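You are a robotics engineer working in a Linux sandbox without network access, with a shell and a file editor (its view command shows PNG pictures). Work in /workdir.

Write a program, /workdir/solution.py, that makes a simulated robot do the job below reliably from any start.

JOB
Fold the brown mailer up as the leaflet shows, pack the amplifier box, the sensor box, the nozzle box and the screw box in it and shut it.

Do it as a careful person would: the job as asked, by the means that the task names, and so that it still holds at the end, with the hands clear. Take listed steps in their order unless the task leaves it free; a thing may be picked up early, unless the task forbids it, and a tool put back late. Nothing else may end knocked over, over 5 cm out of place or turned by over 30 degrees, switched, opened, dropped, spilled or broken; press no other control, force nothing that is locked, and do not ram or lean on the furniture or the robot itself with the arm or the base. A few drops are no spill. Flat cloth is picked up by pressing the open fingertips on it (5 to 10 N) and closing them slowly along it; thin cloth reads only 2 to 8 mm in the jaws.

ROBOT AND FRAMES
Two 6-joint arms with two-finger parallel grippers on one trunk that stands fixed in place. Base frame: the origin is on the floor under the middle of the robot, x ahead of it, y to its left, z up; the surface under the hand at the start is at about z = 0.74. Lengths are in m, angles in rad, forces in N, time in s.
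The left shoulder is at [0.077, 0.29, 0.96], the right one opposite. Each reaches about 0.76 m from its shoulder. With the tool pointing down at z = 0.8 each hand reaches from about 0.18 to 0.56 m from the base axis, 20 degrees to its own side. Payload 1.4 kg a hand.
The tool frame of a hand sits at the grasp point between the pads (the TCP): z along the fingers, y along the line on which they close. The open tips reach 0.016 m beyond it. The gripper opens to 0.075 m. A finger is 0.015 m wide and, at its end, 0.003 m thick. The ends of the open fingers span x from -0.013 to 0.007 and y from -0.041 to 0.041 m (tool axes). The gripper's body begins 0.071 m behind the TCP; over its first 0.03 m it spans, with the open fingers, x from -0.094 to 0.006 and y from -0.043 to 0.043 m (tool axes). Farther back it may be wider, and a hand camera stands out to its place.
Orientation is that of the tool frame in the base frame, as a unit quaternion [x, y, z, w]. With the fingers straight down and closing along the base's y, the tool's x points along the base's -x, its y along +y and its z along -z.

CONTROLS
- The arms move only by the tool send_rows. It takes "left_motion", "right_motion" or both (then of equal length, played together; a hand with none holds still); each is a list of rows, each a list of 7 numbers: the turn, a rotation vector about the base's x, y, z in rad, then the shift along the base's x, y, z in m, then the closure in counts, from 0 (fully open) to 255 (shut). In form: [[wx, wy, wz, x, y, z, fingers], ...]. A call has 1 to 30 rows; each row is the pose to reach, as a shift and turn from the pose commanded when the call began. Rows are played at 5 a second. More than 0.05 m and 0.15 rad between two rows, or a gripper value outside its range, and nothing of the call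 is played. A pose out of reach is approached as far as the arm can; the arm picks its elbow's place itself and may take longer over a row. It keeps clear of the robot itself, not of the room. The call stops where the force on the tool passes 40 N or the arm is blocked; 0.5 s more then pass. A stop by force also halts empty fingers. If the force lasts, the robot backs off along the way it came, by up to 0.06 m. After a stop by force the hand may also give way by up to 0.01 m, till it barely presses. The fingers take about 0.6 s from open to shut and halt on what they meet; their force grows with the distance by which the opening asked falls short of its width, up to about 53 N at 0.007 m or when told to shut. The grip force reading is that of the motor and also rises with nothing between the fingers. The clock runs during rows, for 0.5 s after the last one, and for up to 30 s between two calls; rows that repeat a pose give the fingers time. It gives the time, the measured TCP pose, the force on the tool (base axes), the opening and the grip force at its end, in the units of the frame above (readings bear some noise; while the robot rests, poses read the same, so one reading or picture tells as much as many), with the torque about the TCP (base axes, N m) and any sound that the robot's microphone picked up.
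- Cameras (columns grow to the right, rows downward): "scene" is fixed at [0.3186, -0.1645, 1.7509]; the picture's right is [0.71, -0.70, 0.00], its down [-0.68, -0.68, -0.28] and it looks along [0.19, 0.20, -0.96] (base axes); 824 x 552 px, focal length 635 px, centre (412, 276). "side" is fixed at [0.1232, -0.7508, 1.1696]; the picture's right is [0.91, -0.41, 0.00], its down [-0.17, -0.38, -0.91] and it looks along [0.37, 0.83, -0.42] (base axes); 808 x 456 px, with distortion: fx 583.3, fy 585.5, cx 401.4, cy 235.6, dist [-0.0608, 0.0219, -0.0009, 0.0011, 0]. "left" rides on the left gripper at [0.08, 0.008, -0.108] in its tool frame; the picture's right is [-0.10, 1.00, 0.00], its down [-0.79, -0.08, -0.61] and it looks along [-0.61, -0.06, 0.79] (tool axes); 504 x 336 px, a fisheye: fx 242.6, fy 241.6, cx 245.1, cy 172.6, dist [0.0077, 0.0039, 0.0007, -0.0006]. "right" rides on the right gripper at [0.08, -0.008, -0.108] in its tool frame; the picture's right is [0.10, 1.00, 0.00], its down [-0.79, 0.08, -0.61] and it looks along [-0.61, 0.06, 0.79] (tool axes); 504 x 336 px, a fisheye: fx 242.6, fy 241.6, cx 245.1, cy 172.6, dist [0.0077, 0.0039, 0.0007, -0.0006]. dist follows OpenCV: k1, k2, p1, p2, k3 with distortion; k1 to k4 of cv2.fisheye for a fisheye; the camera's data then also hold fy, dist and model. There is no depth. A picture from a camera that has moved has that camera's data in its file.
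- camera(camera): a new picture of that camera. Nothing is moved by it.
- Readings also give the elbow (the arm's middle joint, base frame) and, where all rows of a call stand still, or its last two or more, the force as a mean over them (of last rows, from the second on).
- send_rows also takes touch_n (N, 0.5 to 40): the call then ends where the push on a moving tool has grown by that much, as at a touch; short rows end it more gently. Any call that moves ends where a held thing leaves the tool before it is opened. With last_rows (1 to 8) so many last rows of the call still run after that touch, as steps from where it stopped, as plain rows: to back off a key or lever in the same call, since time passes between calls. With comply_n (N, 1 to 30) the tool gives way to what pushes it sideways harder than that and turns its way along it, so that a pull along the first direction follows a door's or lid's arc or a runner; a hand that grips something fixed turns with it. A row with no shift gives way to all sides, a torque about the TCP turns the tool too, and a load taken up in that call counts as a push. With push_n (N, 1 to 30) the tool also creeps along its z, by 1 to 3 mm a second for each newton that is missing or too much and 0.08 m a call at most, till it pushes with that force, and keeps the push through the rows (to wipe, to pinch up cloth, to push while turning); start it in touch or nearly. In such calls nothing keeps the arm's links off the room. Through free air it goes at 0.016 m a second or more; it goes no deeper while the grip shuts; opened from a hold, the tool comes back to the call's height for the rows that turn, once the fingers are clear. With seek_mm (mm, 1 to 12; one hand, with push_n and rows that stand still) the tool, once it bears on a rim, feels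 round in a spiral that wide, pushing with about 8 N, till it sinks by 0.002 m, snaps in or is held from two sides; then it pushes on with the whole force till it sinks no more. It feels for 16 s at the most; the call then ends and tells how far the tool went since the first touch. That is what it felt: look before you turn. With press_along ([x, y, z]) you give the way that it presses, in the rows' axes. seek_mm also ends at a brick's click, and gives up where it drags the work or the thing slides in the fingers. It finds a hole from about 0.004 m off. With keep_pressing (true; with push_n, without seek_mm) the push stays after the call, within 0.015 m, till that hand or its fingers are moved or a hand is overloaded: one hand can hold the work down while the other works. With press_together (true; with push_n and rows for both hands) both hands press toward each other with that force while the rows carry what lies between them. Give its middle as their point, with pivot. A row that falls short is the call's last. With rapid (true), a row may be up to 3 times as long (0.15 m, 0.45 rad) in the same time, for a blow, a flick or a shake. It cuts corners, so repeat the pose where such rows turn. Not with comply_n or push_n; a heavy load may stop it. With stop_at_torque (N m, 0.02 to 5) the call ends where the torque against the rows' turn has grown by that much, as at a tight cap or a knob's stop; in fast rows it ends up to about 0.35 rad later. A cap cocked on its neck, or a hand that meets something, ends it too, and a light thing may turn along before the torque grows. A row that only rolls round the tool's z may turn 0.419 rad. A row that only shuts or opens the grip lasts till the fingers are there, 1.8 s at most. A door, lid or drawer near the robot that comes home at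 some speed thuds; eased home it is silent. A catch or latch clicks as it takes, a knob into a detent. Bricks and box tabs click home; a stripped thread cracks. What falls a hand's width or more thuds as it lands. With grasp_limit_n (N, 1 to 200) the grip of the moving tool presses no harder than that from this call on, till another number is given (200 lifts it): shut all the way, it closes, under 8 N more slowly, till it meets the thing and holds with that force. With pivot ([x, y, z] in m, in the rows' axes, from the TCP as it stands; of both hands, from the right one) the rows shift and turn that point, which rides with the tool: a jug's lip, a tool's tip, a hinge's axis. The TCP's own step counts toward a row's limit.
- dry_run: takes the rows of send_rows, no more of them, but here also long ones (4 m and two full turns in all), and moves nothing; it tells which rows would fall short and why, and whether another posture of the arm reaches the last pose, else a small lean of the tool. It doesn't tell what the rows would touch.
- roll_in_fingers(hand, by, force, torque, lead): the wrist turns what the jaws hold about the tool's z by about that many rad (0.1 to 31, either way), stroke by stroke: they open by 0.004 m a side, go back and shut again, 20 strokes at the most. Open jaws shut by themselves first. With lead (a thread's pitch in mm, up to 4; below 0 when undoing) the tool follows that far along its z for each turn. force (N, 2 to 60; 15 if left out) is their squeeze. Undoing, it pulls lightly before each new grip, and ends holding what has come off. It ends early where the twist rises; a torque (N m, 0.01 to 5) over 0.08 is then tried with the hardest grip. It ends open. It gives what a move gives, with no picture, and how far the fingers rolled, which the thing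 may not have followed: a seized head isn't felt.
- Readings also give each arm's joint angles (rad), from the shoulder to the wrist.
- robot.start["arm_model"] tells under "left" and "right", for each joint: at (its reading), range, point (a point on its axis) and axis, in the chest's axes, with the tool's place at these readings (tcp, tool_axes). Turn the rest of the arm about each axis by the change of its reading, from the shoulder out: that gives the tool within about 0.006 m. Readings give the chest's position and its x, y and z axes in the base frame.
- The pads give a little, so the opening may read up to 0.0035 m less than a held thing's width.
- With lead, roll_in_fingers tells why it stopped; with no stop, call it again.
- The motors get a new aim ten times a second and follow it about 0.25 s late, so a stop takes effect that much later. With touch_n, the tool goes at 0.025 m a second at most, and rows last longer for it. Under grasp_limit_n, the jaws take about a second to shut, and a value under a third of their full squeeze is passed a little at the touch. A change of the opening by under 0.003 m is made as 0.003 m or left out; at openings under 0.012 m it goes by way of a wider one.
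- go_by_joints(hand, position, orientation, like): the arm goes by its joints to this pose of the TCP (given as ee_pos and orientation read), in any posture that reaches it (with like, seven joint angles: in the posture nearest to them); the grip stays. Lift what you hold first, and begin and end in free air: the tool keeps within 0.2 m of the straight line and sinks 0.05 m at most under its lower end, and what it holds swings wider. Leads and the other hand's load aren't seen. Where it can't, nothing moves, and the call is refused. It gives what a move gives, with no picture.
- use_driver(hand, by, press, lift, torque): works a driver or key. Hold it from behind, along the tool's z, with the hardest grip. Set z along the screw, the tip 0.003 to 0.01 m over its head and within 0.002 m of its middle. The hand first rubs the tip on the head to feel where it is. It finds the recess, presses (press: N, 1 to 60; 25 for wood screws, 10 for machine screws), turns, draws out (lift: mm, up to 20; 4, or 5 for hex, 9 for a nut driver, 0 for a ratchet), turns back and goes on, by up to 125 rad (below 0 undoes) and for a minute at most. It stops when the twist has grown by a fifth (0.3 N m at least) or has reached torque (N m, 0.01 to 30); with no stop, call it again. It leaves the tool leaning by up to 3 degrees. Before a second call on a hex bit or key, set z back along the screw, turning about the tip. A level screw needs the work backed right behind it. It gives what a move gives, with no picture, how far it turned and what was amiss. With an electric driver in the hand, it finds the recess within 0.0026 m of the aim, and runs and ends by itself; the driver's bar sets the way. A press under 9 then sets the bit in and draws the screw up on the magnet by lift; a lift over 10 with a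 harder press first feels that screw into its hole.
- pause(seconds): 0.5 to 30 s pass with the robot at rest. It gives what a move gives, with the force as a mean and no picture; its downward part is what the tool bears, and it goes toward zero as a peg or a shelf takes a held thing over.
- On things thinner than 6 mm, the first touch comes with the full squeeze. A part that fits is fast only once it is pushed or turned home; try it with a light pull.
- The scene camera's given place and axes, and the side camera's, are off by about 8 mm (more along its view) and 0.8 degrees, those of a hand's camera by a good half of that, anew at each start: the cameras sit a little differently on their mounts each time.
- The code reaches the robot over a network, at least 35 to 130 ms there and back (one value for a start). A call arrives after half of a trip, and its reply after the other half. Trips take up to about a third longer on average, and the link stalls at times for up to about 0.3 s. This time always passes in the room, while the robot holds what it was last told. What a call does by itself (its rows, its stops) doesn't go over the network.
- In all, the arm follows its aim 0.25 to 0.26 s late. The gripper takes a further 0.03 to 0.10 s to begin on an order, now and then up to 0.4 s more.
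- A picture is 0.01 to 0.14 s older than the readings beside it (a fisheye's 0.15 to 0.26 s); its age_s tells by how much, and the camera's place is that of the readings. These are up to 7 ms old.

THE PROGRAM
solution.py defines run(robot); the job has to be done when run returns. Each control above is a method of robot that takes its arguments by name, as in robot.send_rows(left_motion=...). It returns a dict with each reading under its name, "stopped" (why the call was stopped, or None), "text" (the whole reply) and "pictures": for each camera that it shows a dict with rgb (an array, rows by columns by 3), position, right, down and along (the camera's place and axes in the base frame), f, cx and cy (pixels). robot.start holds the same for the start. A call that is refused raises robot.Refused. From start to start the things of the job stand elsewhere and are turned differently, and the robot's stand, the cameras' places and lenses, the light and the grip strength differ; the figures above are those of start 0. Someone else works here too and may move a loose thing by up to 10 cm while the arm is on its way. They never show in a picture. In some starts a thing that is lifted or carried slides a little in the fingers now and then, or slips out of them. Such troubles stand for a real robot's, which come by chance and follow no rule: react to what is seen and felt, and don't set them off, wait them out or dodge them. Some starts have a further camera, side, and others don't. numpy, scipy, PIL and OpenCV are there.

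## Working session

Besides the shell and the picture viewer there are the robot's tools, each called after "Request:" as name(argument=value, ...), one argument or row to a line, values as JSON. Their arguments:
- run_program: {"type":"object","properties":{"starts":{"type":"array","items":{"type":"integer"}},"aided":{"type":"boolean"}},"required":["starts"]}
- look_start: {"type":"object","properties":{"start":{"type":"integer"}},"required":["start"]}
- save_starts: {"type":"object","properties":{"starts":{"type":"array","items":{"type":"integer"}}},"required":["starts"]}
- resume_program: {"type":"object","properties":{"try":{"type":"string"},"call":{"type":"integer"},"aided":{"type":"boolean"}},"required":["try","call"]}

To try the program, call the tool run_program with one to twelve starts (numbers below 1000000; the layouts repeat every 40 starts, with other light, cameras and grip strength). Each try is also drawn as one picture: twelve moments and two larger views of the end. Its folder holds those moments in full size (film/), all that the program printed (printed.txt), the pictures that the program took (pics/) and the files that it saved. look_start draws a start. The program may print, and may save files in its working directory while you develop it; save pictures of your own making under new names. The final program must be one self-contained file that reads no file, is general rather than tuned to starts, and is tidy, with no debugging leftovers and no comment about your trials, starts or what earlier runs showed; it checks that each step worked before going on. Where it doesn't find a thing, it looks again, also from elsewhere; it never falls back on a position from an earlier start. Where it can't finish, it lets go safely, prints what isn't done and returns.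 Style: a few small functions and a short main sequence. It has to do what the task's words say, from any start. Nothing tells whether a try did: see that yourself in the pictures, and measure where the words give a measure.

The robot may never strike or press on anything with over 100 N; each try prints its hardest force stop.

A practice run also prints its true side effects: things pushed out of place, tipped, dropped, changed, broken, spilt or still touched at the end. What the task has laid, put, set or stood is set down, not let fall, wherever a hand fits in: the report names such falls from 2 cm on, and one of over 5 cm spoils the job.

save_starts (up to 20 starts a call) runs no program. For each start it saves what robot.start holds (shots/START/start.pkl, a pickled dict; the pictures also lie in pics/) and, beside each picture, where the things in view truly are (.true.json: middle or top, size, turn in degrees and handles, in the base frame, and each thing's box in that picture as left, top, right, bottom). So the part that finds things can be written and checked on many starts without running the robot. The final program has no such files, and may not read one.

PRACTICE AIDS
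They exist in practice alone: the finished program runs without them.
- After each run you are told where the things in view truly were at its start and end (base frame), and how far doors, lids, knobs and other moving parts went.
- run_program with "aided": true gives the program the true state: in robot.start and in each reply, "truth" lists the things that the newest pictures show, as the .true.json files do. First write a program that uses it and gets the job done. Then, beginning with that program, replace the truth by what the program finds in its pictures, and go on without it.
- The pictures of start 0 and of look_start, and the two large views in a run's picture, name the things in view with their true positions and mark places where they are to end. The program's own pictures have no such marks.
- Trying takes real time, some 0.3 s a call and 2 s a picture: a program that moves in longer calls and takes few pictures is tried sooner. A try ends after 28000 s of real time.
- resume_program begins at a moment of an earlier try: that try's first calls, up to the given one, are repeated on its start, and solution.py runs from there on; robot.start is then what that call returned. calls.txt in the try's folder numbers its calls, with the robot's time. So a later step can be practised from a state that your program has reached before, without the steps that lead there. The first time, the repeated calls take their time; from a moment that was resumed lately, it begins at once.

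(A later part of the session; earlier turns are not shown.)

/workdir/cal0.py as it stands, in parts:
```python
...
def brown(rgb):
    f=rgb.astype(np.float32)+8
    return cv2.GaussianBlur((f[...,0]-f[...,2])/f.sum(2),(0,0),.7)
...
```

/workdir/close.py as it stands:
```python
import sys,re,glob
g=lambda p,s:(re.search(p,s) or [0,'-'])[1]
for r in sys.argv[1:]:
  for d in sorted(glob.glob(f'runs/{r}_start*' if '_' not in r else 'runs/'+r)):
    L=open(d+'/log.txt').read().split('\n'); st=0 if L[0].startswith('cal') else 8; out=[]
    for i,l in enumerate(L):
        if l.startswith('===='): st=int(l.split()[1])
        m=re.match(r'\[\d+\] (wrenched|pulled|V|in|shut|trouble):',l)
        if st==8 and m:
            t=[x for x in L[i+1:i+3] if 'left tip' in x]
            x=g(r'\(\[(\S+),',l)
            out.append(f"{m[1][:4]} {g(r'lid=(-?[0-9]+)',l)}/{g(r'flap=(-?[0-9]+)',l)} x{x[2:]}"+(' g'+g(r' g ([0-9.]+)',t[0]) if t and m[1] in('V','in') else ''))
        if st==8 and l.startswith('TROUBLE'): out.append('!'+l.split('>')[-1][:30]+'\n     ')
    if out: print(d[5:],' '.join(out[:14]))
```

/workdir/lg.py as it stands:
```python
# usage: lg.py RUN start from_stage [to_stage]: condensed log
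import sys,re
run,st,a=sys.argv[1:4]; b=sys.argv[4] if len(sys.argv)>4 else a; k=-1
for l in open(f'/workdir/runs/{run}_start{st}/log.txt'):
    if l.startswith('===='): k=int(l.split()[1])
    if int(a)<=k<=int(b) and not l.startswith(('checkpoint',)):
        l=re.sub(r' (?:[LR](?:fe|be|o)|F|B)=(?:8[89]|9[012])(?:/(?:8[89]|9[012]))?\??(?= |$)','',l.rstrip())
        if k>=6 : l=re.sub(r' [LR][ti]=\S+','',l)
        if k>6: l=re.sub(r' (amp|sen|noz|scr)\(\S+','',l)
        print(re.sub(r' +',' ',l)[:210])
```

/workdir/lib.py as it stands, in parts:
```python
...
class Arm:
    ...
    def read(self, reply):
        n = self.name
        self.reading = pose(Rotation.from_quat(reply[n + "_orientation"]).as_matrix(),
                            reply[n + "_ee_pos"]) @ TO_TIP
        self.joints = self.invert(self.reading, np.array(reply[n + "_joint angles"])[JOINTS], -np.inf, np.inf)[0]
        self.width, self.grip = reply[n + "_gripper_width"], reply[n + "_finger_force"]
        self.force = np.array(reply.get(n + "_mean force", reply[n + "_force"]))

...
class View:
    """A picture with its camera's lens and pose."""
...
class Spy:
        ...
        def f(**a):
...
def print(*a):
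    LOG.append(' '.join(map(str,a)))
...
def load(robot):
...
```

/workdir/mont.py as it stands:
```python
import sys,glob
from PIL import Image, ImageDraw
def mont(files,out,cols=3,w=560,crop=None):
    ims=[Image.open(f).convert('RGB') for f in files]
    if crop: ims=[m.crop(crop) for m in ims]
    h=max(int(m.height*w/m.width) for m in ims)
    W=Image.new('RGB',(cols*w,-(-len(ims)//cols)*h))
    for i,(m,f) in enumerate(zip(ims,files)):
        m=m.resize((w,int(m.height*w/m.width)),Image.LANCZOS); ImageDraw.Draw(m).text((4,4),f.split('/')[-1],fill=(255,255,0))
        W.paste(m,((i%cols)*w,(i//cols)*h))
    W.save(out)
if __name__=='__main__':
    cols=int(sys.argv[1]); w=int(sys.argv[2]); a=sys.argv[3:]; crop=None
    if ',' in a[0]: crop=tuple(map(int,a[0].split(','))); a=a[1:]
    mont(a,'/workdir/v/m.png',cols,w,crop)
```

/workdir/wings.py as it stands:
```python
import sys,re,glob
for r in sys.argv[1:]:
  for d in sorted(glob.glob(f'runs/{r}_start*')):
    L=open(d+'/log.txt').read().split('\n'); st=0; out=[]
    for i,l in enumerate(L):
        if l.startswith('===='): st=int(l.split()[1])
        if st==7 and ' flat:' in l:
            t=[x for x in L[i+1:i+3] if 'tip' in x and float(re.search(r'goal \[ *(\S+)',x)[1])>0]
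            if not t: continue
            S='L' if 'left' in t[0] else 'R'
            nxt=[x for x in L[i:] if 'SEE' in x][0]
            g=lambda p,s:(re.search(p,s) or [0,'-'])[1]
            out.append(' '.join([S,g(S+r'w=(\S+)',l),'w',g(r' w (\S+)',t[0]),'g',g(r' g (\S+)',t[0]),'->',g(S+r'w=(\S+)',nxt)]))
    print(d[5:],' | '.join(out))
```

```bash
cd /workdir; cp -r src src_ctx19a; python3 close.py 116 | cut -c1-260; python3 lg.py 116 41 8 | cut -c1-170 | head -75; ls runs/116_start45/pics; sed -n '/^def find_blank/,$p' src/c_vision.py
```

```text
116_start27 wren -41/103 x42 pull 22/83 x418 V 14/144 x418 g2.6 in 64/143 x418 g2.4 shut 91/91 x411
116_start28 wren -41/103 x404 pull 27/81 x401 V 18/147 x402 g1.9 in 61/144 x401 g3.1 shut 91/92 x393
116_start40 wren -40/103 x413 pull 22/92 x412 V 21/131 x412 g1.2 in 66/139 x413 g3.1 shut 91/89 x404
116_start41 wren -41/103 x402 pull 25/79 x401 V 17/146 x401 g3.2 ! Failed('the card does not giv
      trou 30/144 x401 wren -39/104 x391 pull 9/112 x387 V 17/135 x387 g2.0 ! Failed('the card does not giv
      trou 30/142 x387 wren -40/105 x381 pull 9/111 x378 V 17/135 x378 g1.5 ! Failed('the card does not giv
     
116_start44 wren -41/103 x404 pull 26/86 x401 V 14/142 x402 g3.3 in 64/142 x402 g2.4 shut 91/91 x396
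116_start48 wren -41/104 x415 pull 23/85 x413 V 40/116 x413 g5.7 in 54/143 x413 g3.9 shut 91/89 x406
116_start52 wren -40/103 x417 pull 22/85 x416 V 21/139 x416 g1.7 in 66/140 x416 g3.8 shut 91/89 x408
116_start54 wren -39/101 x412 pull 25/81 x41 V 17/142 x41 g2.5 in 70/138 x412 g3.0 shut 92/88 x404
116_start59 wren -39/101 x41 pull 27/75 x408 V 17/144 x408 g2.8 in 65/140 x408 g3.2 shut 91/90 x4
116_start60 wren -40/103 x412 pull 23/85 x409 V 14/137 x41 g1.4 in 66/139 x412 g2.9 shut 92/91 x401
116_start61 wren -42/105 x399 pull 25/87 x399 V 13/147 x399 g2.6 in 68/142 x401 g3.5 shut 92/91 x393
==== 8 shut t 1117 real 1842
[410] wrenched: Rw=82 lid=-41 Lw=92 flap=103 | ([0.402, -0.006, 0.741], -1.0, 0)
 left tip [117.5 38.9 143. ] goal [115.1 34.6 144.6] F [0.5 1.9 5.6] w 2.0 g 50.6 rot 0.7
 right tip [-52.9 -51.4 42.9] goal [-49.6 -47. 47. ] F [-1.6 -1.6 15.4] w 2.3 g 51.2 rot 0.9
[415] pulled: Rw=82 lid=25 Lw=92 flap=79 | ([0.401, -0.009, 0.741], -1.0, 0)
 left tip [ 29.1 38.4 146.7] goal [ 39.9 34.3 156.1] F [-10.4 3.5 1.7] w 72.9 g 0.9 rot 3.0
 right tip [-50.4 -63.5 51.1] goal [-48.6 -61. 55. ] F [1.3 2.4 9.8] w 2.3 g 51.2 rot 0.7
 keep [-4 0 0] [-1.5 -6.1 -8.4]
 keep [-4.3 0. -1.5] [-0.9 -7.1 -6.6]
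 keep [-4.4 0. -2.7] [-1.1 -7.2 -3.8]
 keep [-4.6 0. -3. ] [-7.9 -5.9 3. ]
 keep [-6. 0. -2.5] [-7.1 -6.9 3.2]
 keep [-7.3 0. -1.9] [-3.6 -7.4 1.6]
 keep [-8. 0. -1.6] [13.4 -6.6 14.4]
 keep [-5.6 0. 1. ] [12.9 -4.3 11. ]
 keep [-3.2 0. 3. ] [10.5 -4.6 3.7]
 keep [-1.3 0. 3.6] [ 9.1 -4.8 -3. ]
[426] V: Rw=82 lid=17 Lw=92 flap=146 | ([0.401, -0.009, 0.742], 0.0, 0)
 left tip [ 21.8 35.3 113.9] goal [ 21.1 30.4 123.5] F [2.6 0.4 0.2] w 32.7 g 3.2 rot 1.5
 right tip [-51.6 -62.7 51.2] goal [-49.6 -60.1 55. ] F [-0.9 2.4 11.1] w 2.3 g 50.7 rot 0.5
 keep [-3 0 2] [ 8.4 -4.5 0.5]
 keep [-2. 0. 2.1] [ 8.4 -4.6 0.4]
 keep [-2. 0. 2.2] [ 6.9 -4.4 4.1]
 keep [-2. 0. 2.9] [ 8. -3.7 12.2]
 keep [-2. 0. 5.1] [ 7.8 -3.5 10.9]
 keep [-2. 0. 5.5] [10.5 -3. 19. ]
TROUBLE <function shut_lid at 0x7f1a5bac3100> Failed('the card does not give way')
[434] trouble: Rw=83 lid=30 Lw=92 flap=144 | ([0.401, -0.009, 0.741], 0.0, 0)
 left tip [10.6 33.6 96.3] goal [-8.1 30.8 85.1] F [ 5.8 -1. 6.9] w 34.0 g 4.2 rot 4.5
 right tip [-52.1 -62.7 51.5] goal [-49.6 -60.1 55. ] F [ 3.1 1. 10.7] w 2.3 g 50.8 rot 0.5
[439] SEE q0.98 [396.9 -6.8] 2.5 err [2.9 0.2] -0.5 lid=12/7? flap=58/86? Lw=92/92? Rw=90/83?
[443] SEE-left q0.95 [393.7 -8. ] 1.3 err [-0.3 -1. ] -1.7 flap=87/86 Lw=90/92 Rw=90/83
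[448] wrenched: Rw=83 B=86 lid=-39 Lw=92 flap=104 | ([0.391, -0.008, 0.741], 1.0, 0)
 left tip [116.7 32.9 143.6] goal [113.5 33.6 144.6] F [1.3 1.6 5.7] w 2.0 g 50.6 rot 1.2
 right tip [-53.8 -51. 42.7] goal [-51. -48.4 47. ] F [ 1.2 -1.1 14.4] w 2.3 g 51.0 rot 0.6
[453] pulled: Rw=83 lid=9 Lw=92 flap=112 | ([0.387, -0.013, 0.741], 1.0, 0)
 left tip [ 37. 42.1 138.6] goal [ 41.4 35.1 156.1] F [-5.7 2.8 0.3] w 71.9 g 0.2 rot 2.9
 right tip [-50.6 -62.9 51.1] goal [-46.8 -60.4 55. ] F [ 2.1 1.1 11.5] w 2.3 g 51.3 rot 0.7
 keep [-4 0 0] [ 9.1 -6.8 3.8]
 keep [-2.4 0. 0.7] [ 7.3 -5.5 1.8]
 keep [-1. 0. 1.] [ 6.9 -5.3 0.6]
 keep [0. 0. 1.1] [ 5.8 -4.5 -1.3]
 keep [0. 0. 0.9] [-2.9 -4.3 -1.3]
 keep [-0.5 0. 0.7] [-2.6 -2.8 -1.1]
[460] V: Rw=83 lid=17 Lw=92 flap=135 | ([0.387, -0.013, 0.741], 1.0, 0)
 left tip [ 20.1 34.3 125.5] goal [ 22.1 31.5 123.5] F [ 8.9 -3. 2.5] w 33.0 g 2.0 rot 1.0
 right tip [-50.6 -62.9 51.2] goal [-46.8 -60.4 55. ] F [1.4 2. 8.6] w 2.3 g 51.1 rot 0.6
 keep [-3 0 2] [ 3. -3.6 -2.2]
 keep [-2.5 0. 1.6] [ 2.3 -2.6 4.6]
 keep [-2. 0. 2.4] [ 5.1 -2. 12.1]
 keep [-2. 0. 4.6] [ 4.8 -1.7 10.5]
 keep [-2. 0. 5.5] [ 9.3 -0.8 17.2]
TROUBLE <function shut_lid at 0x7f1a5bac3100> Failed('the card does not give way')
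[467] trouble: Rw=83 lid=30 Lw=92 flap=142 | ([0.387, -0.013, 0.741], 2.0, 0)
 left tip [10.1 32.1 95.3] goal [-6.5 31.4 85.1] F [ 4.2 -0.2 6.5] w 35.0 g 3.9 rot 3.6
 right tip [-52. -62.1 51.1] goal [-47.9 -59.6 55. ] F [ 0.7 -0.3 10.9] w 2.3 g 51.1 rot 0.7
[472] SEE q0.98 [384.5 -10.2] 2.9 err [ 2.5 -0.2] -0.1 flap=1/86? Lw=92/92? Rw=90/84?
[476] SEE-left q0.96 [383.3 -11.1] 2.4 err [ 1.3 -1.1] -0.6 flap=85/86 Lw=90/92 Rw=89/84
[481] wrenched: Rw=84 B=87 lid=-40 Lw=92 flap=105 | ([0.381, -0.01, 0.741], 2.0, 0)
 left tip [116.1 33. 143.7] goal [113. 32.6 144.6] F [-0.1 1.9 5.3] w 2.0 g 51.1 rot 1.1
 right tip [-52.7 -52.1 43.4] goal [-51.4 -49.5 47. ] F [ 0.7 2. 12.8] w 2.3 g 51.1 rot 0.6
[486] pulled: Rw=84 lid=9 Lw=92 flap=111 | ([0.378, -0.015, 0.741], 2.0, 0)
 left tip [ 35.8 43.8 139.1] goal [ 40. 34. 156.1] F [-5.5 1.1 1.8] w 71.9 g 0.2 rot 3.0
 right tip [-50.9 -64.2 51.6] goal [-48.2 -61.6 55. ] F [0.3 1.7 9.6] w 2.0 g 51.1 rot 0.5
 keep [-4 0 0] [ 9.3 -8.4 4. ]
 keep [-2.3 0. 0.7] [ 8.5 -8. 1.6]
 keep [-0.8 0. 1. ] [ 6.9 -7.4 -0.8]
 keep [0. 0. 0.8] [-1.6 -6.4 -0.7]
 keep [-0.3 0. 0.7] [-3.3 -5. 0.3]
[492] V: Rw=84 lid=17 Lw=92 flap=135 | ([0.378, -0.015, 0.741], 2.0, 0)
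 left tip [ 19.7 35.4 126.8] goal [ 20.7 30.4 123.5] F [ 4.8 -0.7 2.9] w 31.7 g 1.5 rot 1.1
 right tip [-51.1 -64.3 51.6] goal [-48.2 -61.6 55. ] F [ 1. 1.4 11.7] w 2.0 g 51.2 rot 0.5
 keep [-3 0 2] [ 3.2 -5.1 -3.7]
 keep [-2.4 0. 1.3] [ 2.8 -4.5 5.2]
 keep [-2. 0. 2.3] [ 2.9 -4.2 4.1]
000_left.json
000_left.png
000_right.json
000_right.png
000_scene.json
000_scene.png
000_side.json
000_side.png
003_scene.json
003_scene.png
006_scene.json
006_scene.png
009_scene.json
009_scene.png
def find_blank(view):
    """The flat blank's pose in a picture from above, or None."""
    cell, half = 0.004, 72
    xs, ys = np.arange(-0.15, 1.0, cell), np.arange(-0.7, 0.7, cell)
    bright = view.grey > 0.45 * np.median(view.grey[view.grey > np.percentile(view.grey, 50)])
    brown = view.plan(np.clip((view.brown - 0.09) / 0.05, -1, 1).astype(np.float32) * bright, xs, ys)
    best = -np.inf, None
    for yaw in np.radians(np.arange(0, 360, 4)):
        shape = np.zeros((2 * half + 1,) * 2, np.float32)
        corners = OUTLINE @ turn([0, 0, yaw])[:2, :2].T / cell + half
        cv2.fillPoly(shape, [np.int32(np.round(corners[:, ::-1]))], 1)
        shape = 2 * shape - cv2.dilate(shape, np.ones((13, 13)))
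        _, score, _, (j, i) = cv2.minMaxLoc(cv2.matchTemplate(brown, shape, cv2.TM_CCORR))
        if score > best[0]:
            best = score, flat(xs[i + half], ys[j + half], yaw)
    camera, agree = fit_outline(view, inverse(best[1]) @ view.T, slide, 3, (10, 6, 4))
    return view.T @ inverse(camera) if agree > 60 else None
```

```bash
cd /workdir && sed -n '1,/^def find_blank/p' src/c_vision.py; python3 mont.py 1 824 $(ls runs/116_start45/pics/*scene.png | tail -1)
```

```text
# ---------------------------------------------------------------- cameras

class View:
    """A picture with its camera's lens and pose."""

    def __init__(self, data, T=None):
        self.data, self.rgb = data, data["rgb"]
        self.given = pose(square(np.c_[data["right"], data["down"], data["along"]]), data["position"])
        self.T = self.given if T is None else T
        colour = self.rgb.astype(np.float32) + 8
        self.grey = cv2.GaussianBlur(colour.mean(2), (0, 0), 0.6)
        self.brown = cv2.GaussianBlur((colour[..., 0] - colour[..., 2]) / colour.sum(2), (0, 0), 0.7)

    def project(self, points, T=None):
        x, y, z = np.moveaxis(apply(inverse(self.T if T is None else T), points), -1, 0)
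        d = self.data
        if d.get("model") == "fisheye":
            r = np.hypot(x, y) + 1e-12
            angle = np.arctan2(r, z)
            scale = angle * np.polyval(np.r_[d["dist"][::-1], 1], angle ** 2) / r
            a, b = x * scale, y * scale
        else:
            a, b = x / np.maximum(z, 0.01), y / np.maximum(z, 0.01)
            if "dist" in d:
                k1, k2, p1, p2, k3 = d["dist"]
                r2 = np.minimum(a * a + b * b, 2)
                scale = np.polyval([k3, k2, k1, 1], r2)
                a, b = (a * scale + 2 * p1 * a * b + p2 * (r2 + 2 * a * a),
                        b * scale + p1 * (r2 + 2 * b * b) + 2 * p2 * a * b)
        return np.stack([d["cx"] + d["f"] * a, d["cy"] + d.get("fy", d["f"]) * b], -1)

    def inside(self, pixels, border=3):
        height, width = self.grey.shape
        return ((pixels > border) & (pixels < [width - border, height - border])).all(-1)

    def sample(self, image, pixels):
        return map_coordinates(image, [pixels[..., 1] - 0.5, pixels[..., 0] - 0.5], order=1, mode="nearest")

    def plan(self, image, xs, ys, z=TABLE):
        """The picture as seen from straight above, on a level plane: rows are x, columns y."""
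        x, y = np.meshgrid(xs, ys, indexing="ij")
        pixels = (self.project(np.stack([x, y, np.full_like(x, z)], -1)) - 0.5).astype(np.float32)
        return cv2.remap(image, pixels[..., 0], pixels[..., 1], cv2.INTER_LINEAR)


def nudge(T, x):
    return pose(turn(x[:3]) @ T[:3, :3], T[:3, 3] + x[3:])


# ---------------------------------------------------------------- the flat blank

HALF_OUTLINE = MM * np.array([
    (-101.5, 0), (-104, 6.5), (-111.7, 9.5), (-111.7, 90), (-110, 90), (-108, 116), (-94, 140.5),
    (-61, 140.5), (-57, 136), (-57, 91.5), (-55.3, 91.5), (-55.3, 152.5), (-51.5, 153),
    (-48.8, 214.5), (-37, 214.5), (-37, 217.5), (-21, 217.5), (-21, 214.5), (21, 214.5),
    (21, 217.5), (37, 217.5), (37, 214.5), (48.8, 214.5), (51.5, 153), (55.3, 152.5),
    (55.3, 91.5), (57, 91.5), (57, 136), (61, 140.5), (94, 140.5), (108, 116), (110, 90),
    (112, 90), (112, 83), (114.5, 83), (117, 94), (122, 104), (131, 114), (143, 123), (159, 132),
    (194, 132), (209.5, 84.5), (217, 83), (217, 78.5), (250, 78.5), (263.5, 73), (270, 58), (270, 0)])
OUTLINE = np.r_[HALF_OUTLINE, HALF_OUTLINE[-2:0:-1] * [1, -1]]


def within(polygon, point):
    """How far a point lies inside a polygon; below zero outside."""
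    return cv2.pointPolygonTest(np.float32(polygon / MM), tuple(map(float, point / MM)), True) * MM


def rim_points(polygon, step=0.004):
    """Points along a polygon's longer sides, with their outward normals."""
    found = []
    for a, b in zip(polygon, np.roll(polygon, -1, 0)):
        length, along = np.linalg.norm(b - a), unit(b - a)
        normal = np.array([-along[1], along[0]])
        if length > 0.012:
            found += [np.r_[a + along * t, normal] for t in np.arange(0.003, length - 0.002, step)]
    found = np.array([f for f in found if within(polygon, f[:2] + 0.006 * f[2:]) < -0.003])
    return found[:, :2], found[:, 2:]


RIM, RIM_NORMALS = rim_points(OUTLINE)


def rim_hits(view, camera, reach):
    """Where brown ends near the blank's outline, for a camera pose in the blank's frame."""
    facing = ((camera[:2, 3] - RIM) * RIM_NORMALS).sum(1) > 0
    points = np.c_[RIM, np.where(facing, 0.0005, CARD)]
    pixels = view.project(points, camera)
    out = np.c_[RIM_NORMALS, np.zeros(len(RIM))] * MM
    along = view.project(points + np.cross(out, [0, 0, 1]), camera) - pixels
    normals = along[:, ::-1] * [1, -1] / np.linalg.norm(along, axis=1)[:, None]
    normals *= np.sign((normals * (view.project(points + out, camera) - pixels)).sum(1))[:, None]
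    offsets = np.arange(-reach - 2, reach + 2.01, 0.25)
    line = pixels[:, None] + normals[:, None] * offsets[None, :, None]
    brown, grey = view.sample(view.brown, line), view.sample(view.grey, line)
    fall = (brown[:, :-16] - brown[:, 16:] > 0.07) & (grey[:, 16:] > 0.6 * grey[:, :-16])
    slope = (brown[:, 5:-11] - brown[:, 11:-5]) * fall
    good = (slope.max(1) > 0) & view.inside(pixels)
    hits = pixels + normals * offsets[slope.argmax(1) + 8][:, None]
    return points[good], hits[good], normals[good]


def fit_outline(view, camera, place, size, reaches):
    """Fit the numbers x so that the outline, seen from place(camera, x), lies on the picture's.
    Returns the camera's pose in the blank's frame and how many points agree."""
    for reach in reaches:
        points, hits, normals = rim_hits(view, camera, reach)
        if len(points) < 30:
            return camera, 0
        fit = least_squares(lambda x: ((view.project(points, place(camera, x)) - hits) * normals).sum(1),
                            np.zeros(size), loss="cauchy", f_scale=max(0.5, reach / 5), x_scale="jac")
        camera = place(camera, fit.x)
    return camera, int((np.abs(fit.fun) < 1).sum())


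def slide(camera, x):
    return pose(turn([0, 0, x[2]]), [x[0], x[1], 0]) @ camera


def find_blank(view):
```

View /workdir/v/m.png

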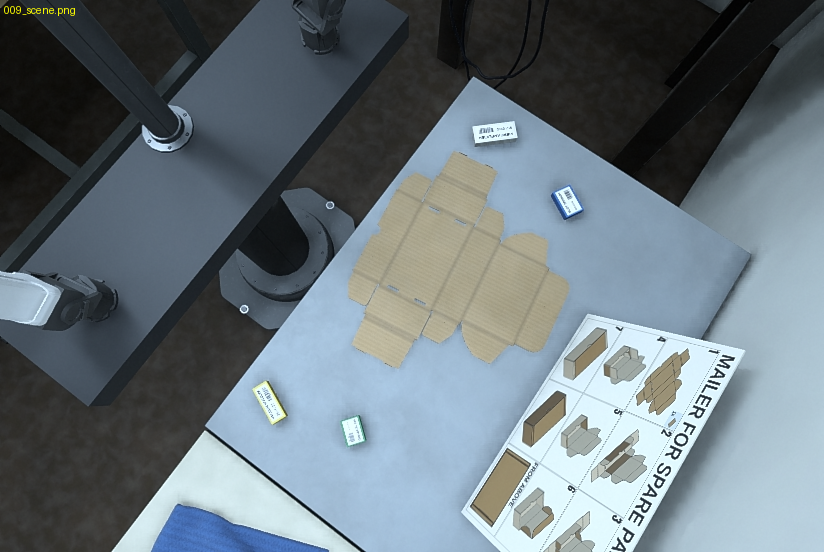

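```bash
cd /workdir && python3 wings.py 116 | cut -c1-250; python3 lg.py 116 41 7 8 | cut -c1-170 | head -40
```

```text
116_start27 
116_start28 
116_start40 
116_start41 
116_start44 
116_start45 
116_start48 
116_start52 
116_start54 
116_start59 
116_start60 
116_start61 
==== 7 turn_wings_in t 1025 real 1692
[383] wrenched: Rw=111 lid=-20 | ([0.397, -0.004, 0.742], 0.0, 0)
 left tip [-53.8 49.4 43.9] goal [-52.2 47.4 47. ] F [-1.4 1. 14.2] w 2.3 g 50.4 rot 0.7
[387] flat: Rw=159 lid=-20 | ([0.402, 0.001, 0.741], 4.0, 0)
 left tip [-53.3 50.1 43.5] goal [-54.1 46.2 47. ] F [-1.1 2.1 15.4] w 2.6 g 50.5 rot 2.3
[391] SEE q1.00 [403.6 -0.5] 2.3 err [ 2.6 -0.5] -0.7 lid=-24/-23? Rw=90/82?
[397] wrenched: Rw=82? lid=-20 Lw=111 | ([0.399, 0.0, 0.742], 2.0, 0)
 right tip [-52.9 -52. 42.8] goal [-49.2 -48.9 47. ] F [ 0.9 0.7 13.7] w 2.3 g 51.0 rot 0.8
[401] flat: Rw=82 lid=-16 Lw=172 | ([0.406, -0.008, 0.741], -2.0, 0)
 right tip [-53.7 -50.8 43.1] goal [-53. -44.4 47. ] F [ 1.2 -1.8 14.2] w 2.6 g 50.9 rot 2.8
[405] SEE q1.00 [406.3 -4.9] -0.8 err [3.3 0.1] -0.8 lid=-22/-24? Lw=93/92? Rw=90/82?
==== 8 shut t 1117 real 1842
[410] wrenched: Rw=82 lid=-41 Lw=92 flap=103 | ([0.402, -0.006, 0.741], -1.0, 0)
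 left tip [117.5 38.9 143. ] goal [115.1 34.6 144.6] F [0.5 1.9 5.6] w 2.0 g 50.6 rot 0.7
 right tip [-52.9 -51.4 42.9] goal [-49.6 -47. 47. ] F [-1.6 -1.6 15.4] w 2.3 g 51.2 rot 0.9
[415] pulled: Rw=82 lid=25 Lw=92 flap=79 | ([0.401, -0.009, 0.741], -1.0, 0)
 left tip [ 29.1 38.4 146.7] goal [ 39.9 34.3 156.1] F [-10.4 3.5 1.7] w 72.9 g 0.9 rot 3.0
 right tip [-50.4 -63.5 51.1] goal [-48.6 -61. 55. ] F [1.3 2.4 9.8] w 2.3 g 51.2 rot 0.7
 keep [-4 0 0] [-1.5 -6.1 -8.4]
 keep [-4.3 0. -1.5] [-0.9 -7.1 -6.6]
 keep [-4.4 0. -2.7] [-1.1 -7.2 -3.8]
 keep [-4.6 0. -3. ] [-7.9 -5.9 3. ]
 keep [-6. 0. -2.5] [-7.1 -6.9 3.2]
 keep [-7.3 0. -1.9] [-3.6 -7.4 1.6]
 keep [-8. 0. -1.6] [13.4 -6.6 14.4]
 keep [-5.6 0. 1. ] [12.9 -4.3 11. ]
 keep [-3.2 0. 3. ] [10.5 -4.6 3.7]
 keep [-1.3 0. 3.6] [ 9.1 -4.8 -3. ]
[426] V: Rw=82 lid=17 Lw=92 flap=146 | ([0.401, -0.009, 0.742], 0.0, 0)
 left tip [ 21.8 35.3 113.9] goal [ 21.1 30.4 123.5] F [2.6 0.4 0.2] w 32.7 g 3.2 rot 1.5
 right tip [-51.6 -62.7 51.2] goal [-49.6 -60.1 55. ] F [-0.9 2.4 11.1] w 2.3 g 50.7 rot 0.5
 keep [-3 0 2] [ 8.4 -4.5 0.5]
 keep [-2. 0. 2.1] [ 8.4 -4.6 0.4]
 keep [-2. 0. 2.2] [ 6.9 -4.4 4.1]
 keep [-2. 0. 2.9] [ 8. -3.7 12.2]
 keep [-2. 0. 5.1] [ 7.8 -3.5 10.9]
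 keep [-2. 0. 5.5] [10.5 -3. 19. ]
TROUBLE <function shut_lid at 0x7f1a5bac3100> Failed('the card does not give way')
[434] trouble: Rw=83 lid=30 Lw=92 flap=144 | ([0.401, -0.009, 0.741], 0.0, 0)
 left tip [10.6 33.6 96.3] goal [-8.1 30.8 85.1] F [ 5.8 -1. 6.9] w 34.0 g 4.2 rot 4.5
```

```bash
cd /workdir && ls runs/116_start41/s38* runs/116_start41/s40*; grep -h -E "flat:" runs/11[46]_start*/log.txt | grep -oE "[LR]w=[0-9]+ " | awk -F= '$2>120' | sort | uniq -c | tr '\n' ' '; python3 lg.py 116 48 7 8 | cut -c1-170 | head -24; python3 mont.py 2 800 runs/116_start41/s387_*.jpg runs/116_start41/s401_*.jpg
```

```text
runs/116_start41/s381_right.jpg
runs/116_start41/s381_side.jpg
runs/116_start41/s386_side.jpg
runs/116_start41/s400_side.jpg
runs/116_start41/s409_side.jpg
     23 Lw=172        1 Rw=159        1 Rw=162       21 Rw=172  ==== 7 turn_wings_in t 1040 real 1681
[407] wrenched: Rw=111 lid=-20 flap=-3? | ([0.405, -0.002, 0.742], 1.0, 0)
 left tip [-55.3 48. 41.5] goal [-52.6 46.6 47. ] F [-0.4 -0.1 14.2] w 2.4 g 51.3 rot 1.0
[411] flat: Rw=172 lid=-15 flap=-3 | ([0.411, 0.005, 0.741], 5.0, 0)
 left tip [-55.6 47.7 41.5] goal [-55.8 43.7 47. ] F [ 0.3 2.6 14.2] w 2.7 g 50.7 rot 2.8
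[415] SEE q0.99 [411.2 2.5] 4.0 err [ 1.2 -1.5] 0.0 lid=-22/-23? Rw=90/94?
[421] wrenched: Rw=94? Lw=112 lid=-20 flap=-3? | ([0.409, 0.004, 0.742], 3.0, 0)
 right tip [-53.2 -52.6 41.5] goal [-51. -50.5 47. ] F [ 0.3 -0.7 14.1] w 2.4 g 51.3 rot 1.1
[425] flat: Rw=94? Lw=172 lid=-15 flap=-1 | ([0.412, 0.001, 0.741], 1.0, 0)
 right tip [-53.1 -52.7 41.1] goal [-52.1 -49.2 47. ] F [-0.2 -1.9 14.9] w 2.7 g 51.2 rot 2.0
TROUBLE <function fold_wing at 0x7fc53f4dade0> Failed('the wing was not between the fingers')
[427] trouble: Rw=94 Lw=172? lid=-24 flap=-1? | ([0.412, 0.001, 0.741], 2.0, 0)
 right tip [-54.1 -51.7 41.1] goal [-53. -48.3 47. ] F [-1. -1.8 14.6] w 2.4 g 51.1 rot 1.9
[432] SEE q0.99 [413.4 0.7] 2.0 err [ 2.4 -1.3] -0.0 lid=-22/-24? Lw=96/172? Rw=90/94?
[438] wrenched: Rw=94? Lw=111 lid=-20 flap=-1? | ([0.411, 0.002, 0.741], 2.0, 0)
 right tip [-53.5 -52.5 42.9] goal [-51.7 -49.4 47. ] F [ 1.6 -0.9 14.7] w 2.4 g 51.5 rot 0.9
[442] flat: Rw=94 Lw=172 lid=-16 flap=-1 | ([0.417, -0.004, 0.741], -2.0, 0)
 right tip [-54. -51.7 42.6] goal [-54.3 -47.1 47. ] F [ 1. -1.8 15.3] w 2.7 g 50.8 rot 2.6
[446] SEE q0.99 [417.5 -3.2] -0.8 err [ 2.5 -1.2] -0.8 lid=-22/-24? Lw=100/98? Rw=90/94?
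==== 8 shut t 1178 real 1887
[451] wrenched: Rw=94? Lw=98 lid=-41 flap=104 | ([0.415, -0.002, 0.741], -1.0, 0)
 left tip [115.5 33.9 141.7] goal [113.4 32.3 144.6] F [-0.3 1.4 5. ] w 2.2 g 50.7 rot 1.0
 right tip [-53.5 -52.7 42.4] goal [-51.3 -49.4 47. ] F [ 1.2 -0.7 15.4] w 2.4 g 51.3 rot 0.7
[456] pulled: Rw=94 Lw=98 lid=23 flap=85 | ([0.413, -0.005, 0.741], -1.0, 0)Traceback (most recent call last):
  File "/workdir/mont.py", line 15, in <module>
    mont(a,'/workdir/v/m.png',cols,w,crop)
    ~~~~^^^^^^^^^^^^^^^^^^^^^^^^^^^^^^^^^^
  File "/workdir/mont.py", line 4, in mont
    ims=[Image.open(f).convert('RGB') for f in files]
         ~~~~~~~~~~^^^
    fp = builtins.open(filename, "rb")
FileNotFoundError: [Errno 2] No such file or directory: 'runs/116_start41/s387_*.jpg'
```

```bash
cd /workdir && python3 mont.py 2 800 250,60,650,330 runs/116_start41/s386_side.jpg runs/116_start41/s400_side.jpg; grep -l "Rw=162" runs/11[46]*/log.txt; grep -A3 "flat: .*Rw=162" runs/11[46]*/log.txt | cut -c1-200; sed -n '/^def dbg(/,/^def res/p' src/dev.py
cat > t33.py <<'E'
from lib import *
import json,glob,pickle
def pic(f):
    j=json.load(open(f[:-4]+'.json')); j['rgb']=cv2.imread(f)[...,::-1].copy(); return j
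out=[]
for d in sorted(glob.glob('runs/1[01]*_start*/')):
    try: e=pickle.load(open(d+'ck_0.pkl','rb'))['extra']['eye']
    except Exception: continue
    out.append((round(float(e['brown'][0]),3),round(float(e['brown'][1]),3),d.split('start')[1][:-1]))
seen={}
for t,c,s in out: seen[s]=(t,c)
say(sorted((t,c,s) for s,(t,c) in seen.items()))
v=View(pic('runs/116_start45/pics/009_scene.png')); say(np.median(v.brown[230:270,410:450]),np.median(v.brown[440:480,390:440]))
E
python3 t33.py
```

```text
runs/114_start18/log.txt
runs/114_start18/log.txt:[399] flat: Rfe=90? Lfe=90? Ri=97 Rt=82 Ro=90? Lo=90 Lt=90 F=91 Li=89 Rbe=90 B=90? Lbe=90? lid=-18 flap=-2 Rw=162 | ([0.405, -0.008, 0.742], 6.0, 0)
runs/114_start18/log.txt-      left tip [-56.6  48.5  43. ] goal [-56.1  44.6  47. ] F [ 1.   0.5 14.7] w 2.5 g 54.7 rot 2.7
runs/114_start18/log.txt-TROUBLE <function fold_wing at 0x7f29e1e3ede0> Failed('the wing was not between the fingers')
runs/114_start18/log.txt-[401] trouble: Rfe=90 Lfe=90? Ri=97 Rt=82 Ro=90? Lo=90 Lt=90 F=91 Li=89 Rbe=90? B=91 Lbe=90? lid=-25 flap=-2? Rw=162? | ([0.403, -0.009, 0.741], 5.0, 0)
def dbg(H,label,cams=('side',)):
    if 'brown mailer' not in H.robot.T: return print(label,[(a.name,(a.true_pose()[:3,3]-a.goal[:3,3])/MM,round(a.width/MM,1),round(H.robot.last[a.name+'_finger_force'])) for a in H.both if a.push.any()])
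    snap(H,*[c if c in H.robot.cams else 'scene' for c in cams]); report(H,label,true_mailer(H.robot),[a for a in H.both if np.linalg.norm(a.push)>0])
def res(H,a,label):
[(-0.063, 0.093, '28'), (-0.059, 0.097, '12'), (-0.058, 0.085, '29'), (-0.054, 0.096, '19'), (-0.053, 0.098, '24'), (-0.053, 0.102, '23'), (-0.051, 0.09, '60'), (-0.051, 0.101, '54'), (-0.051, 0.103, '48'), (-0.05, 0.1, '52'), (-0.048, 0.101, '9'), (-0.04, 0.116, '14'), (-0.037, 0.113, '22'), (-0.034, 0.109, '11'), (-0.034, 0.112, '1'), (-0.033, 0.116, '13'), (-0.033, 0.117, '26'), (-0.032, 0.119, '15'), (-0.029, 0.124, '3'), (-0.027, 0.121, '5'), (-0.027, 0.125, '18'), (-0.026, 0.127, '25'), (-0.024, 0.131, '8'), (-0.021, 0.13, '44'), (-0.019, 0.126, '2'), (-0.015, 0.128, '40'), (-0.013, 0.138, '17'), (-0.012, 0.14, '10'), (-0.009, 0.14, '59'), (-0.009, 0.14, '7'), (-0.009, 0.143, '16'), (-0.008, 0.143, '4'), (-0.003, 0.151, '41'), (-0.002, 0.138, '6'), (-0.001, 0.149, '21'), (0.006, 0.157, '27'), (0.007, 0.155, '0'), (0.008, 0.161, '20'), (0.013, 0.154, '61')]
0.055258207 -0.087884724
```

View /workdir/v/m.png

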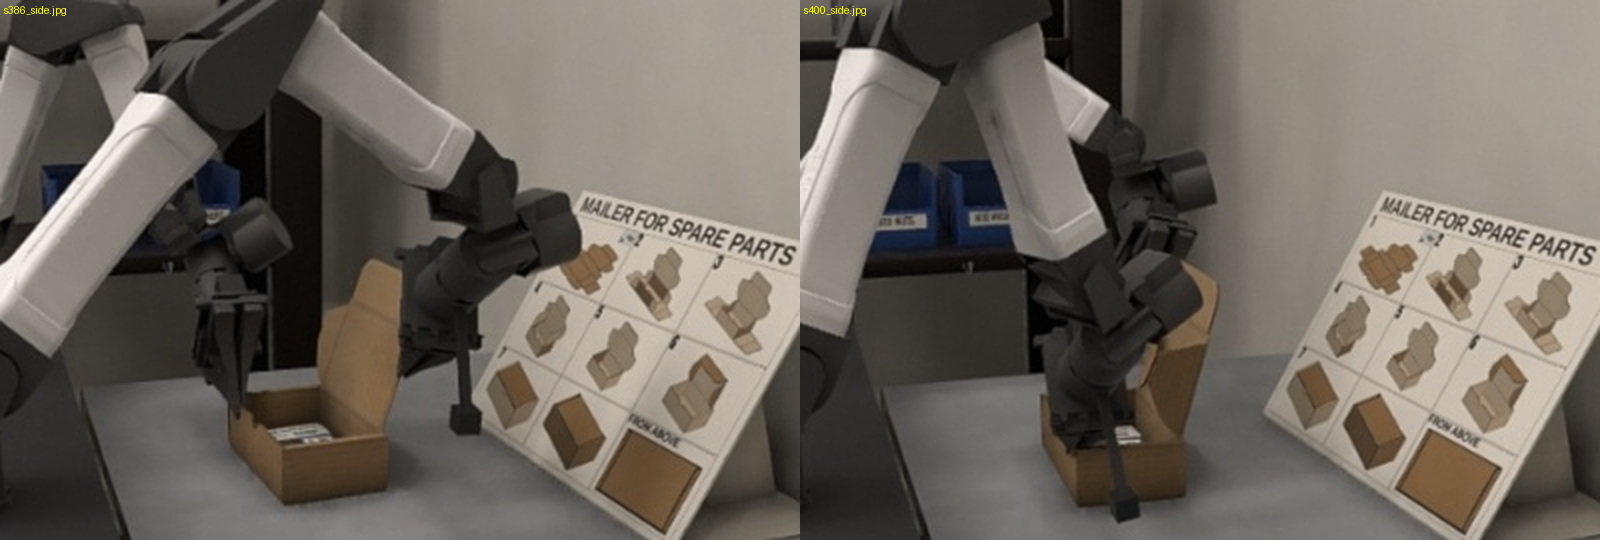

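```bash
cd /workdir && ls runs/116_start41 | grep -v "^[sl][0-9]" ; sed -n 380,392p runs/116_start41/calls.txt | cut -c1-300
```

```text
cal.pkl
calls.txt
ck_0.pkl
ck_1.pkl
ck_2.pkl
ck_3.pkl
ck_4.pkl
ck_5.pkl
ck_6.pkl
ck_7.pkl
ck_8.pkl
film
film.png
log.txt
looks.pkl
pics
printed.txt
solution.py
380 1049.8 s send_rows
381 1049.8 s camera
382 1049.9 s camera
383 1054.0 s send_rows
384 1056.2 s send_rows
385 1060.3 s send_rows
386 1060.4 s camera
387 1063.9 s send_rows
388 1067.3 s send_rows
389 1071.8 s send_rows
390 1071.9 s camera
391 1080.2 s send_rows
392 1083.9 s send_rows
```

```bash
cd /workdir && cat > wings2.py <<'E'
import re,glob,sys,numpy as np
for f in sorted(glob.glob('runs/1[01]*_start*/log.txt')):
    L=open(f).read().split('\n')
    for i,l in enumerate(L):
        if '] flat:' in l:
            for m in L[i+1:i+3]:
                g=re.search(r'(\w+) tip \[(.*?)\] goal \[(.*?)\] F \[(.*?)\] w (\S+) g (\S+)',m)
                if g and float(g[2].split()[0])>0:
                    s=g[1][0].upper(); t,o=(np.array(g[k].split(),float) for k in (2,3))
                    print(f[5:-8].replace('_start','_'),s,re.search(s+r'w=(\d+)',l)[1],re.search(r'lid=(\S+)',l)[1],'v %.0f'%abs(t[1]),'lag',np.round((t-o)*[1,np.sign(t[1]),1]).astype(int).tolist(),'w',g[5],'g',g[6])
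E
python3 wings2.py | awk '{printf "%s%s", $0, (NR%2? " | ":"\n")}'
```

```text
100_0 R 172 -15 v 76 lag [9, 14, 9] w 3.4 g 52.0 | 100_0 L 172 -16 v 72 lag [8, 15, 8] w 3.2 g 48.9Traceback (most recent call last):
  File "/workdir/wings2.py", line 10, in <module>
    print(f[5:-8].replace('_start','_'),s,re.search(s+r'w=(\d+)',l)[1],re.search(r'lid=(\S+)',l)[1],'v %.0f'%abs(t[1]),'lag',np.round((t-o)*[1,np.sign(t[1]),1]).astype(int).tolist(),'w',g[5],'g',g[6])
                                          ~~~~~~~~~~~~~~~~~~~~~~~~~^^^
TypeError: 'NoneType' object is not subscriptable
```

```bash
cd /workdir && sed -i "s/if g and float/if g and re.search(g[1][0].upper()+r'w=',l) and float/" wings2.py && python3 wings2.py | awk '{printf "%s%s", $0, (NR%2? " | ":"\n")}'
```

```text
100_0 R 172 -15 v 76 lag [9, 14, 9] w 3.4 g 52.0 | 100_0 L 172 -16 v 72 lag [8, 15, 8] w 3.2 g 48.9
100_12 R 172 -15 v 75 lag [7, 16, 7] w 3.2 g 50.1 | 100_12 L 172 -16 v 75 lag [9, 16, 10] w 3.4 g 42.8
101_1 R 172 -15 v 73 lag [9, 16, 6] w 3.4 g 48.9 | 101_1 L 172 -15 v 75 lag [8, 15, 10] w 3.2 g 47.3
101_10 R 172 -15 v 72 lag [10, 15, 7] w 3.2 g 44.4 | 101_10 L 172 -15 v 76 lag [7, 14, 9] w 3.2 g 45.9
101_11 R 172 -15 v 73 lag [9, 14, 8] w 3.4 g 38.6 | 101_11 L 172 -15 v 77 lag [7, 16, 7] w 3.4 g 45.7
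101_13 R 172 -14 v 74 lag [8, 16, 7] w 3.3 g 49.9 | 101_13 L 172 -15 v 73 lag [8, 14, 8] w 3.3 g 47.7
101_14 R 172 -16 v 74 lag [9, 15, 9] w 3.7 g 31.2 | 101_14 L 172 -15 v 73 lag [8, 14, 8] w 3.4 g 35.9
101_16 R 172 -16 v 73 lag [9, 14, 10] w 3.2 g 53.8 | 101_16 L 172 -15 v 74 lag [8, 14, 6] w 3.2 g 51.0
101_2 R 172 -15 v 75 lag [9, 16, 10] w 3.1 g 53.1 | 101_2 L 172 -15 v 74 lag [10, 16, 9] w 3.4 g 44.1
101_3 R 172 -14 v 74 lag [8, 14, 9] w 3.2 g 46.2 | 101_3 L 172 -15 v 73 lag [9, 14, 8] w 3.6 g 38.0
101_4 R 172 -15 v 74 lag [8, 15, 7] w 4.0 g 10.0 | 101_4 L 172 -15 v 76 lag [7, 16, 7] w 3.2 g 57.4
101_5 R 172 -15 v 75 lag [8, 16, 6] w 3.9 g 10.2 | 101_5 L 172 -16 v 75 lag [8, 16, 8] w 3.2 g 56.9
101_8 R 172 -15 v 76 lag [9, 13, 10] w 3.4 g 43.3 | 101_8 L 172 -15 v 72 lag [8, 15, 7] w 3.4 g 42.3
102_10 R 172 -15 v 71 lag [10, 14, 10] w 3.2 g 41.7 | 102_10 L 172 -15 v 75 lag [8, 15, 9] w 3.2 g 47.4
102_11 R 172 -15 v 73 lag [9, 14, 8] w 3.4 g 41.0 | 102_11 L 172 -17 v 76 lag [12, 15, 9] w 4.7 g 7.0
102_13 R 172 -15 v 74 lag [7, 16, 6] w 3.3 g 49.2 | 102_13 L 172 -15 v 73 lag [8, 15, 9] w 3.3 g 46.6
102_17 R 18 -23? v 105 lag [18, 29, -1] w 4.1 g 7.8 | 102_17 R 46 3 v 39 lag [2, -14, 7] w 3.7 g 0.0
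102_17 L 57 3 v 50 lag [0, -10, 5] w 2.7 g 0.1 | 102_19 R 172 -15 v 75 lag [8, 16, 7] w 3.3 g 42.0
102_19 L 172 -15 v 74 lag [7, 15, 9] w 3.3 g 43.5 | 102_20 R 172 -16 v 74 lag [9, 15, 6] w 4.1 g 9.9
102_20 L 172 -15 v 73 lag [8, 15, 8] w 3.2 g 52.3 | 102_21 R 172 -14 v 74 lag [8, 16, 8] w 3.5 g 44.1
102_21 L 172 -16 v 77 lag [8, 15, 9] w 3.5 g 42.9 | 102_3 R 172 -15 v 76 lag [10, 14, 5] w 4.3 g 7.9
102_3 L 172 -15 v 73 lag [8, 16, 6] w 3.2 g 52.2 | 109_13 R 172 -16 v 75 lag [7, 18, 6] w 4.0 g 13.6
109_13 L 172 -15 v 73 lag [9, 16, 7] w 3.5 g 25.0 | 109_15 R 172 -16 v 74 lag [9, 19, 8] w 4.3 g 13.3
109_15 L 172 -17 v 76 lag [11, 17, 10] w 4.3 g 17.2 | 109_16 R 172 -15 v 73 lag [10, 17, 9] w 3.8 g 12.7
109_16 L 172 -15 v 73 lag [11, 14, 9] w 4.2 g 13.2 | 109_17 R 172 -14 v 72 lag [9, 18, 8] w 3.4 g 46.0
109_17 L 172 -16 v 75 lag [11, 17, 9] w 4.1 g 14.6 | 109_18 R 161 -17 v 76 lag [11, 19, 6] w 6.7 g 5.6
109_18 L 172 -15 v 72 lag [9, 17, 9] w 3.7 g 18.7 | 109_2 R 163 -23 v 81 lag [15, 22, 4] w 3.7 g 14.4
109_2 R 172 -15 v 75 lag [9, 17, 9] w 3.4 g 48.9 | 109_2 L 172 -16 v 74 lag [10, 19, 11] w 3.7 g 35.2
109_22 R 172 -20 v 77 lag [14, 20, 5] w 2.6 g 45.0 | 109_22 L 172 -15 v 76 lag [9, 16, 8] w 3.8 g 35.6
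109_23 R 172 -16 v 75 lag [10, 17, 7] w 3.9 g 18.1 | 109_23 L 172 -15 v 73 lag [9, 16, 10] w 3.3 g 45.6
109_24 R 172 -15 v 75 lag [10, 18, 6] w 4.0 g 13.5 | 109_24 L 172 -15 v 74 lag [11, 16, 9] w 3.8 g 30.2
109_6 R 172 -15 v 72 lag [10, 17, 8] w 3.9 g 33.1 | 109_6 L 172 -16 v 75 lag [10, 18, 7] w 3.9 g 17.6
```

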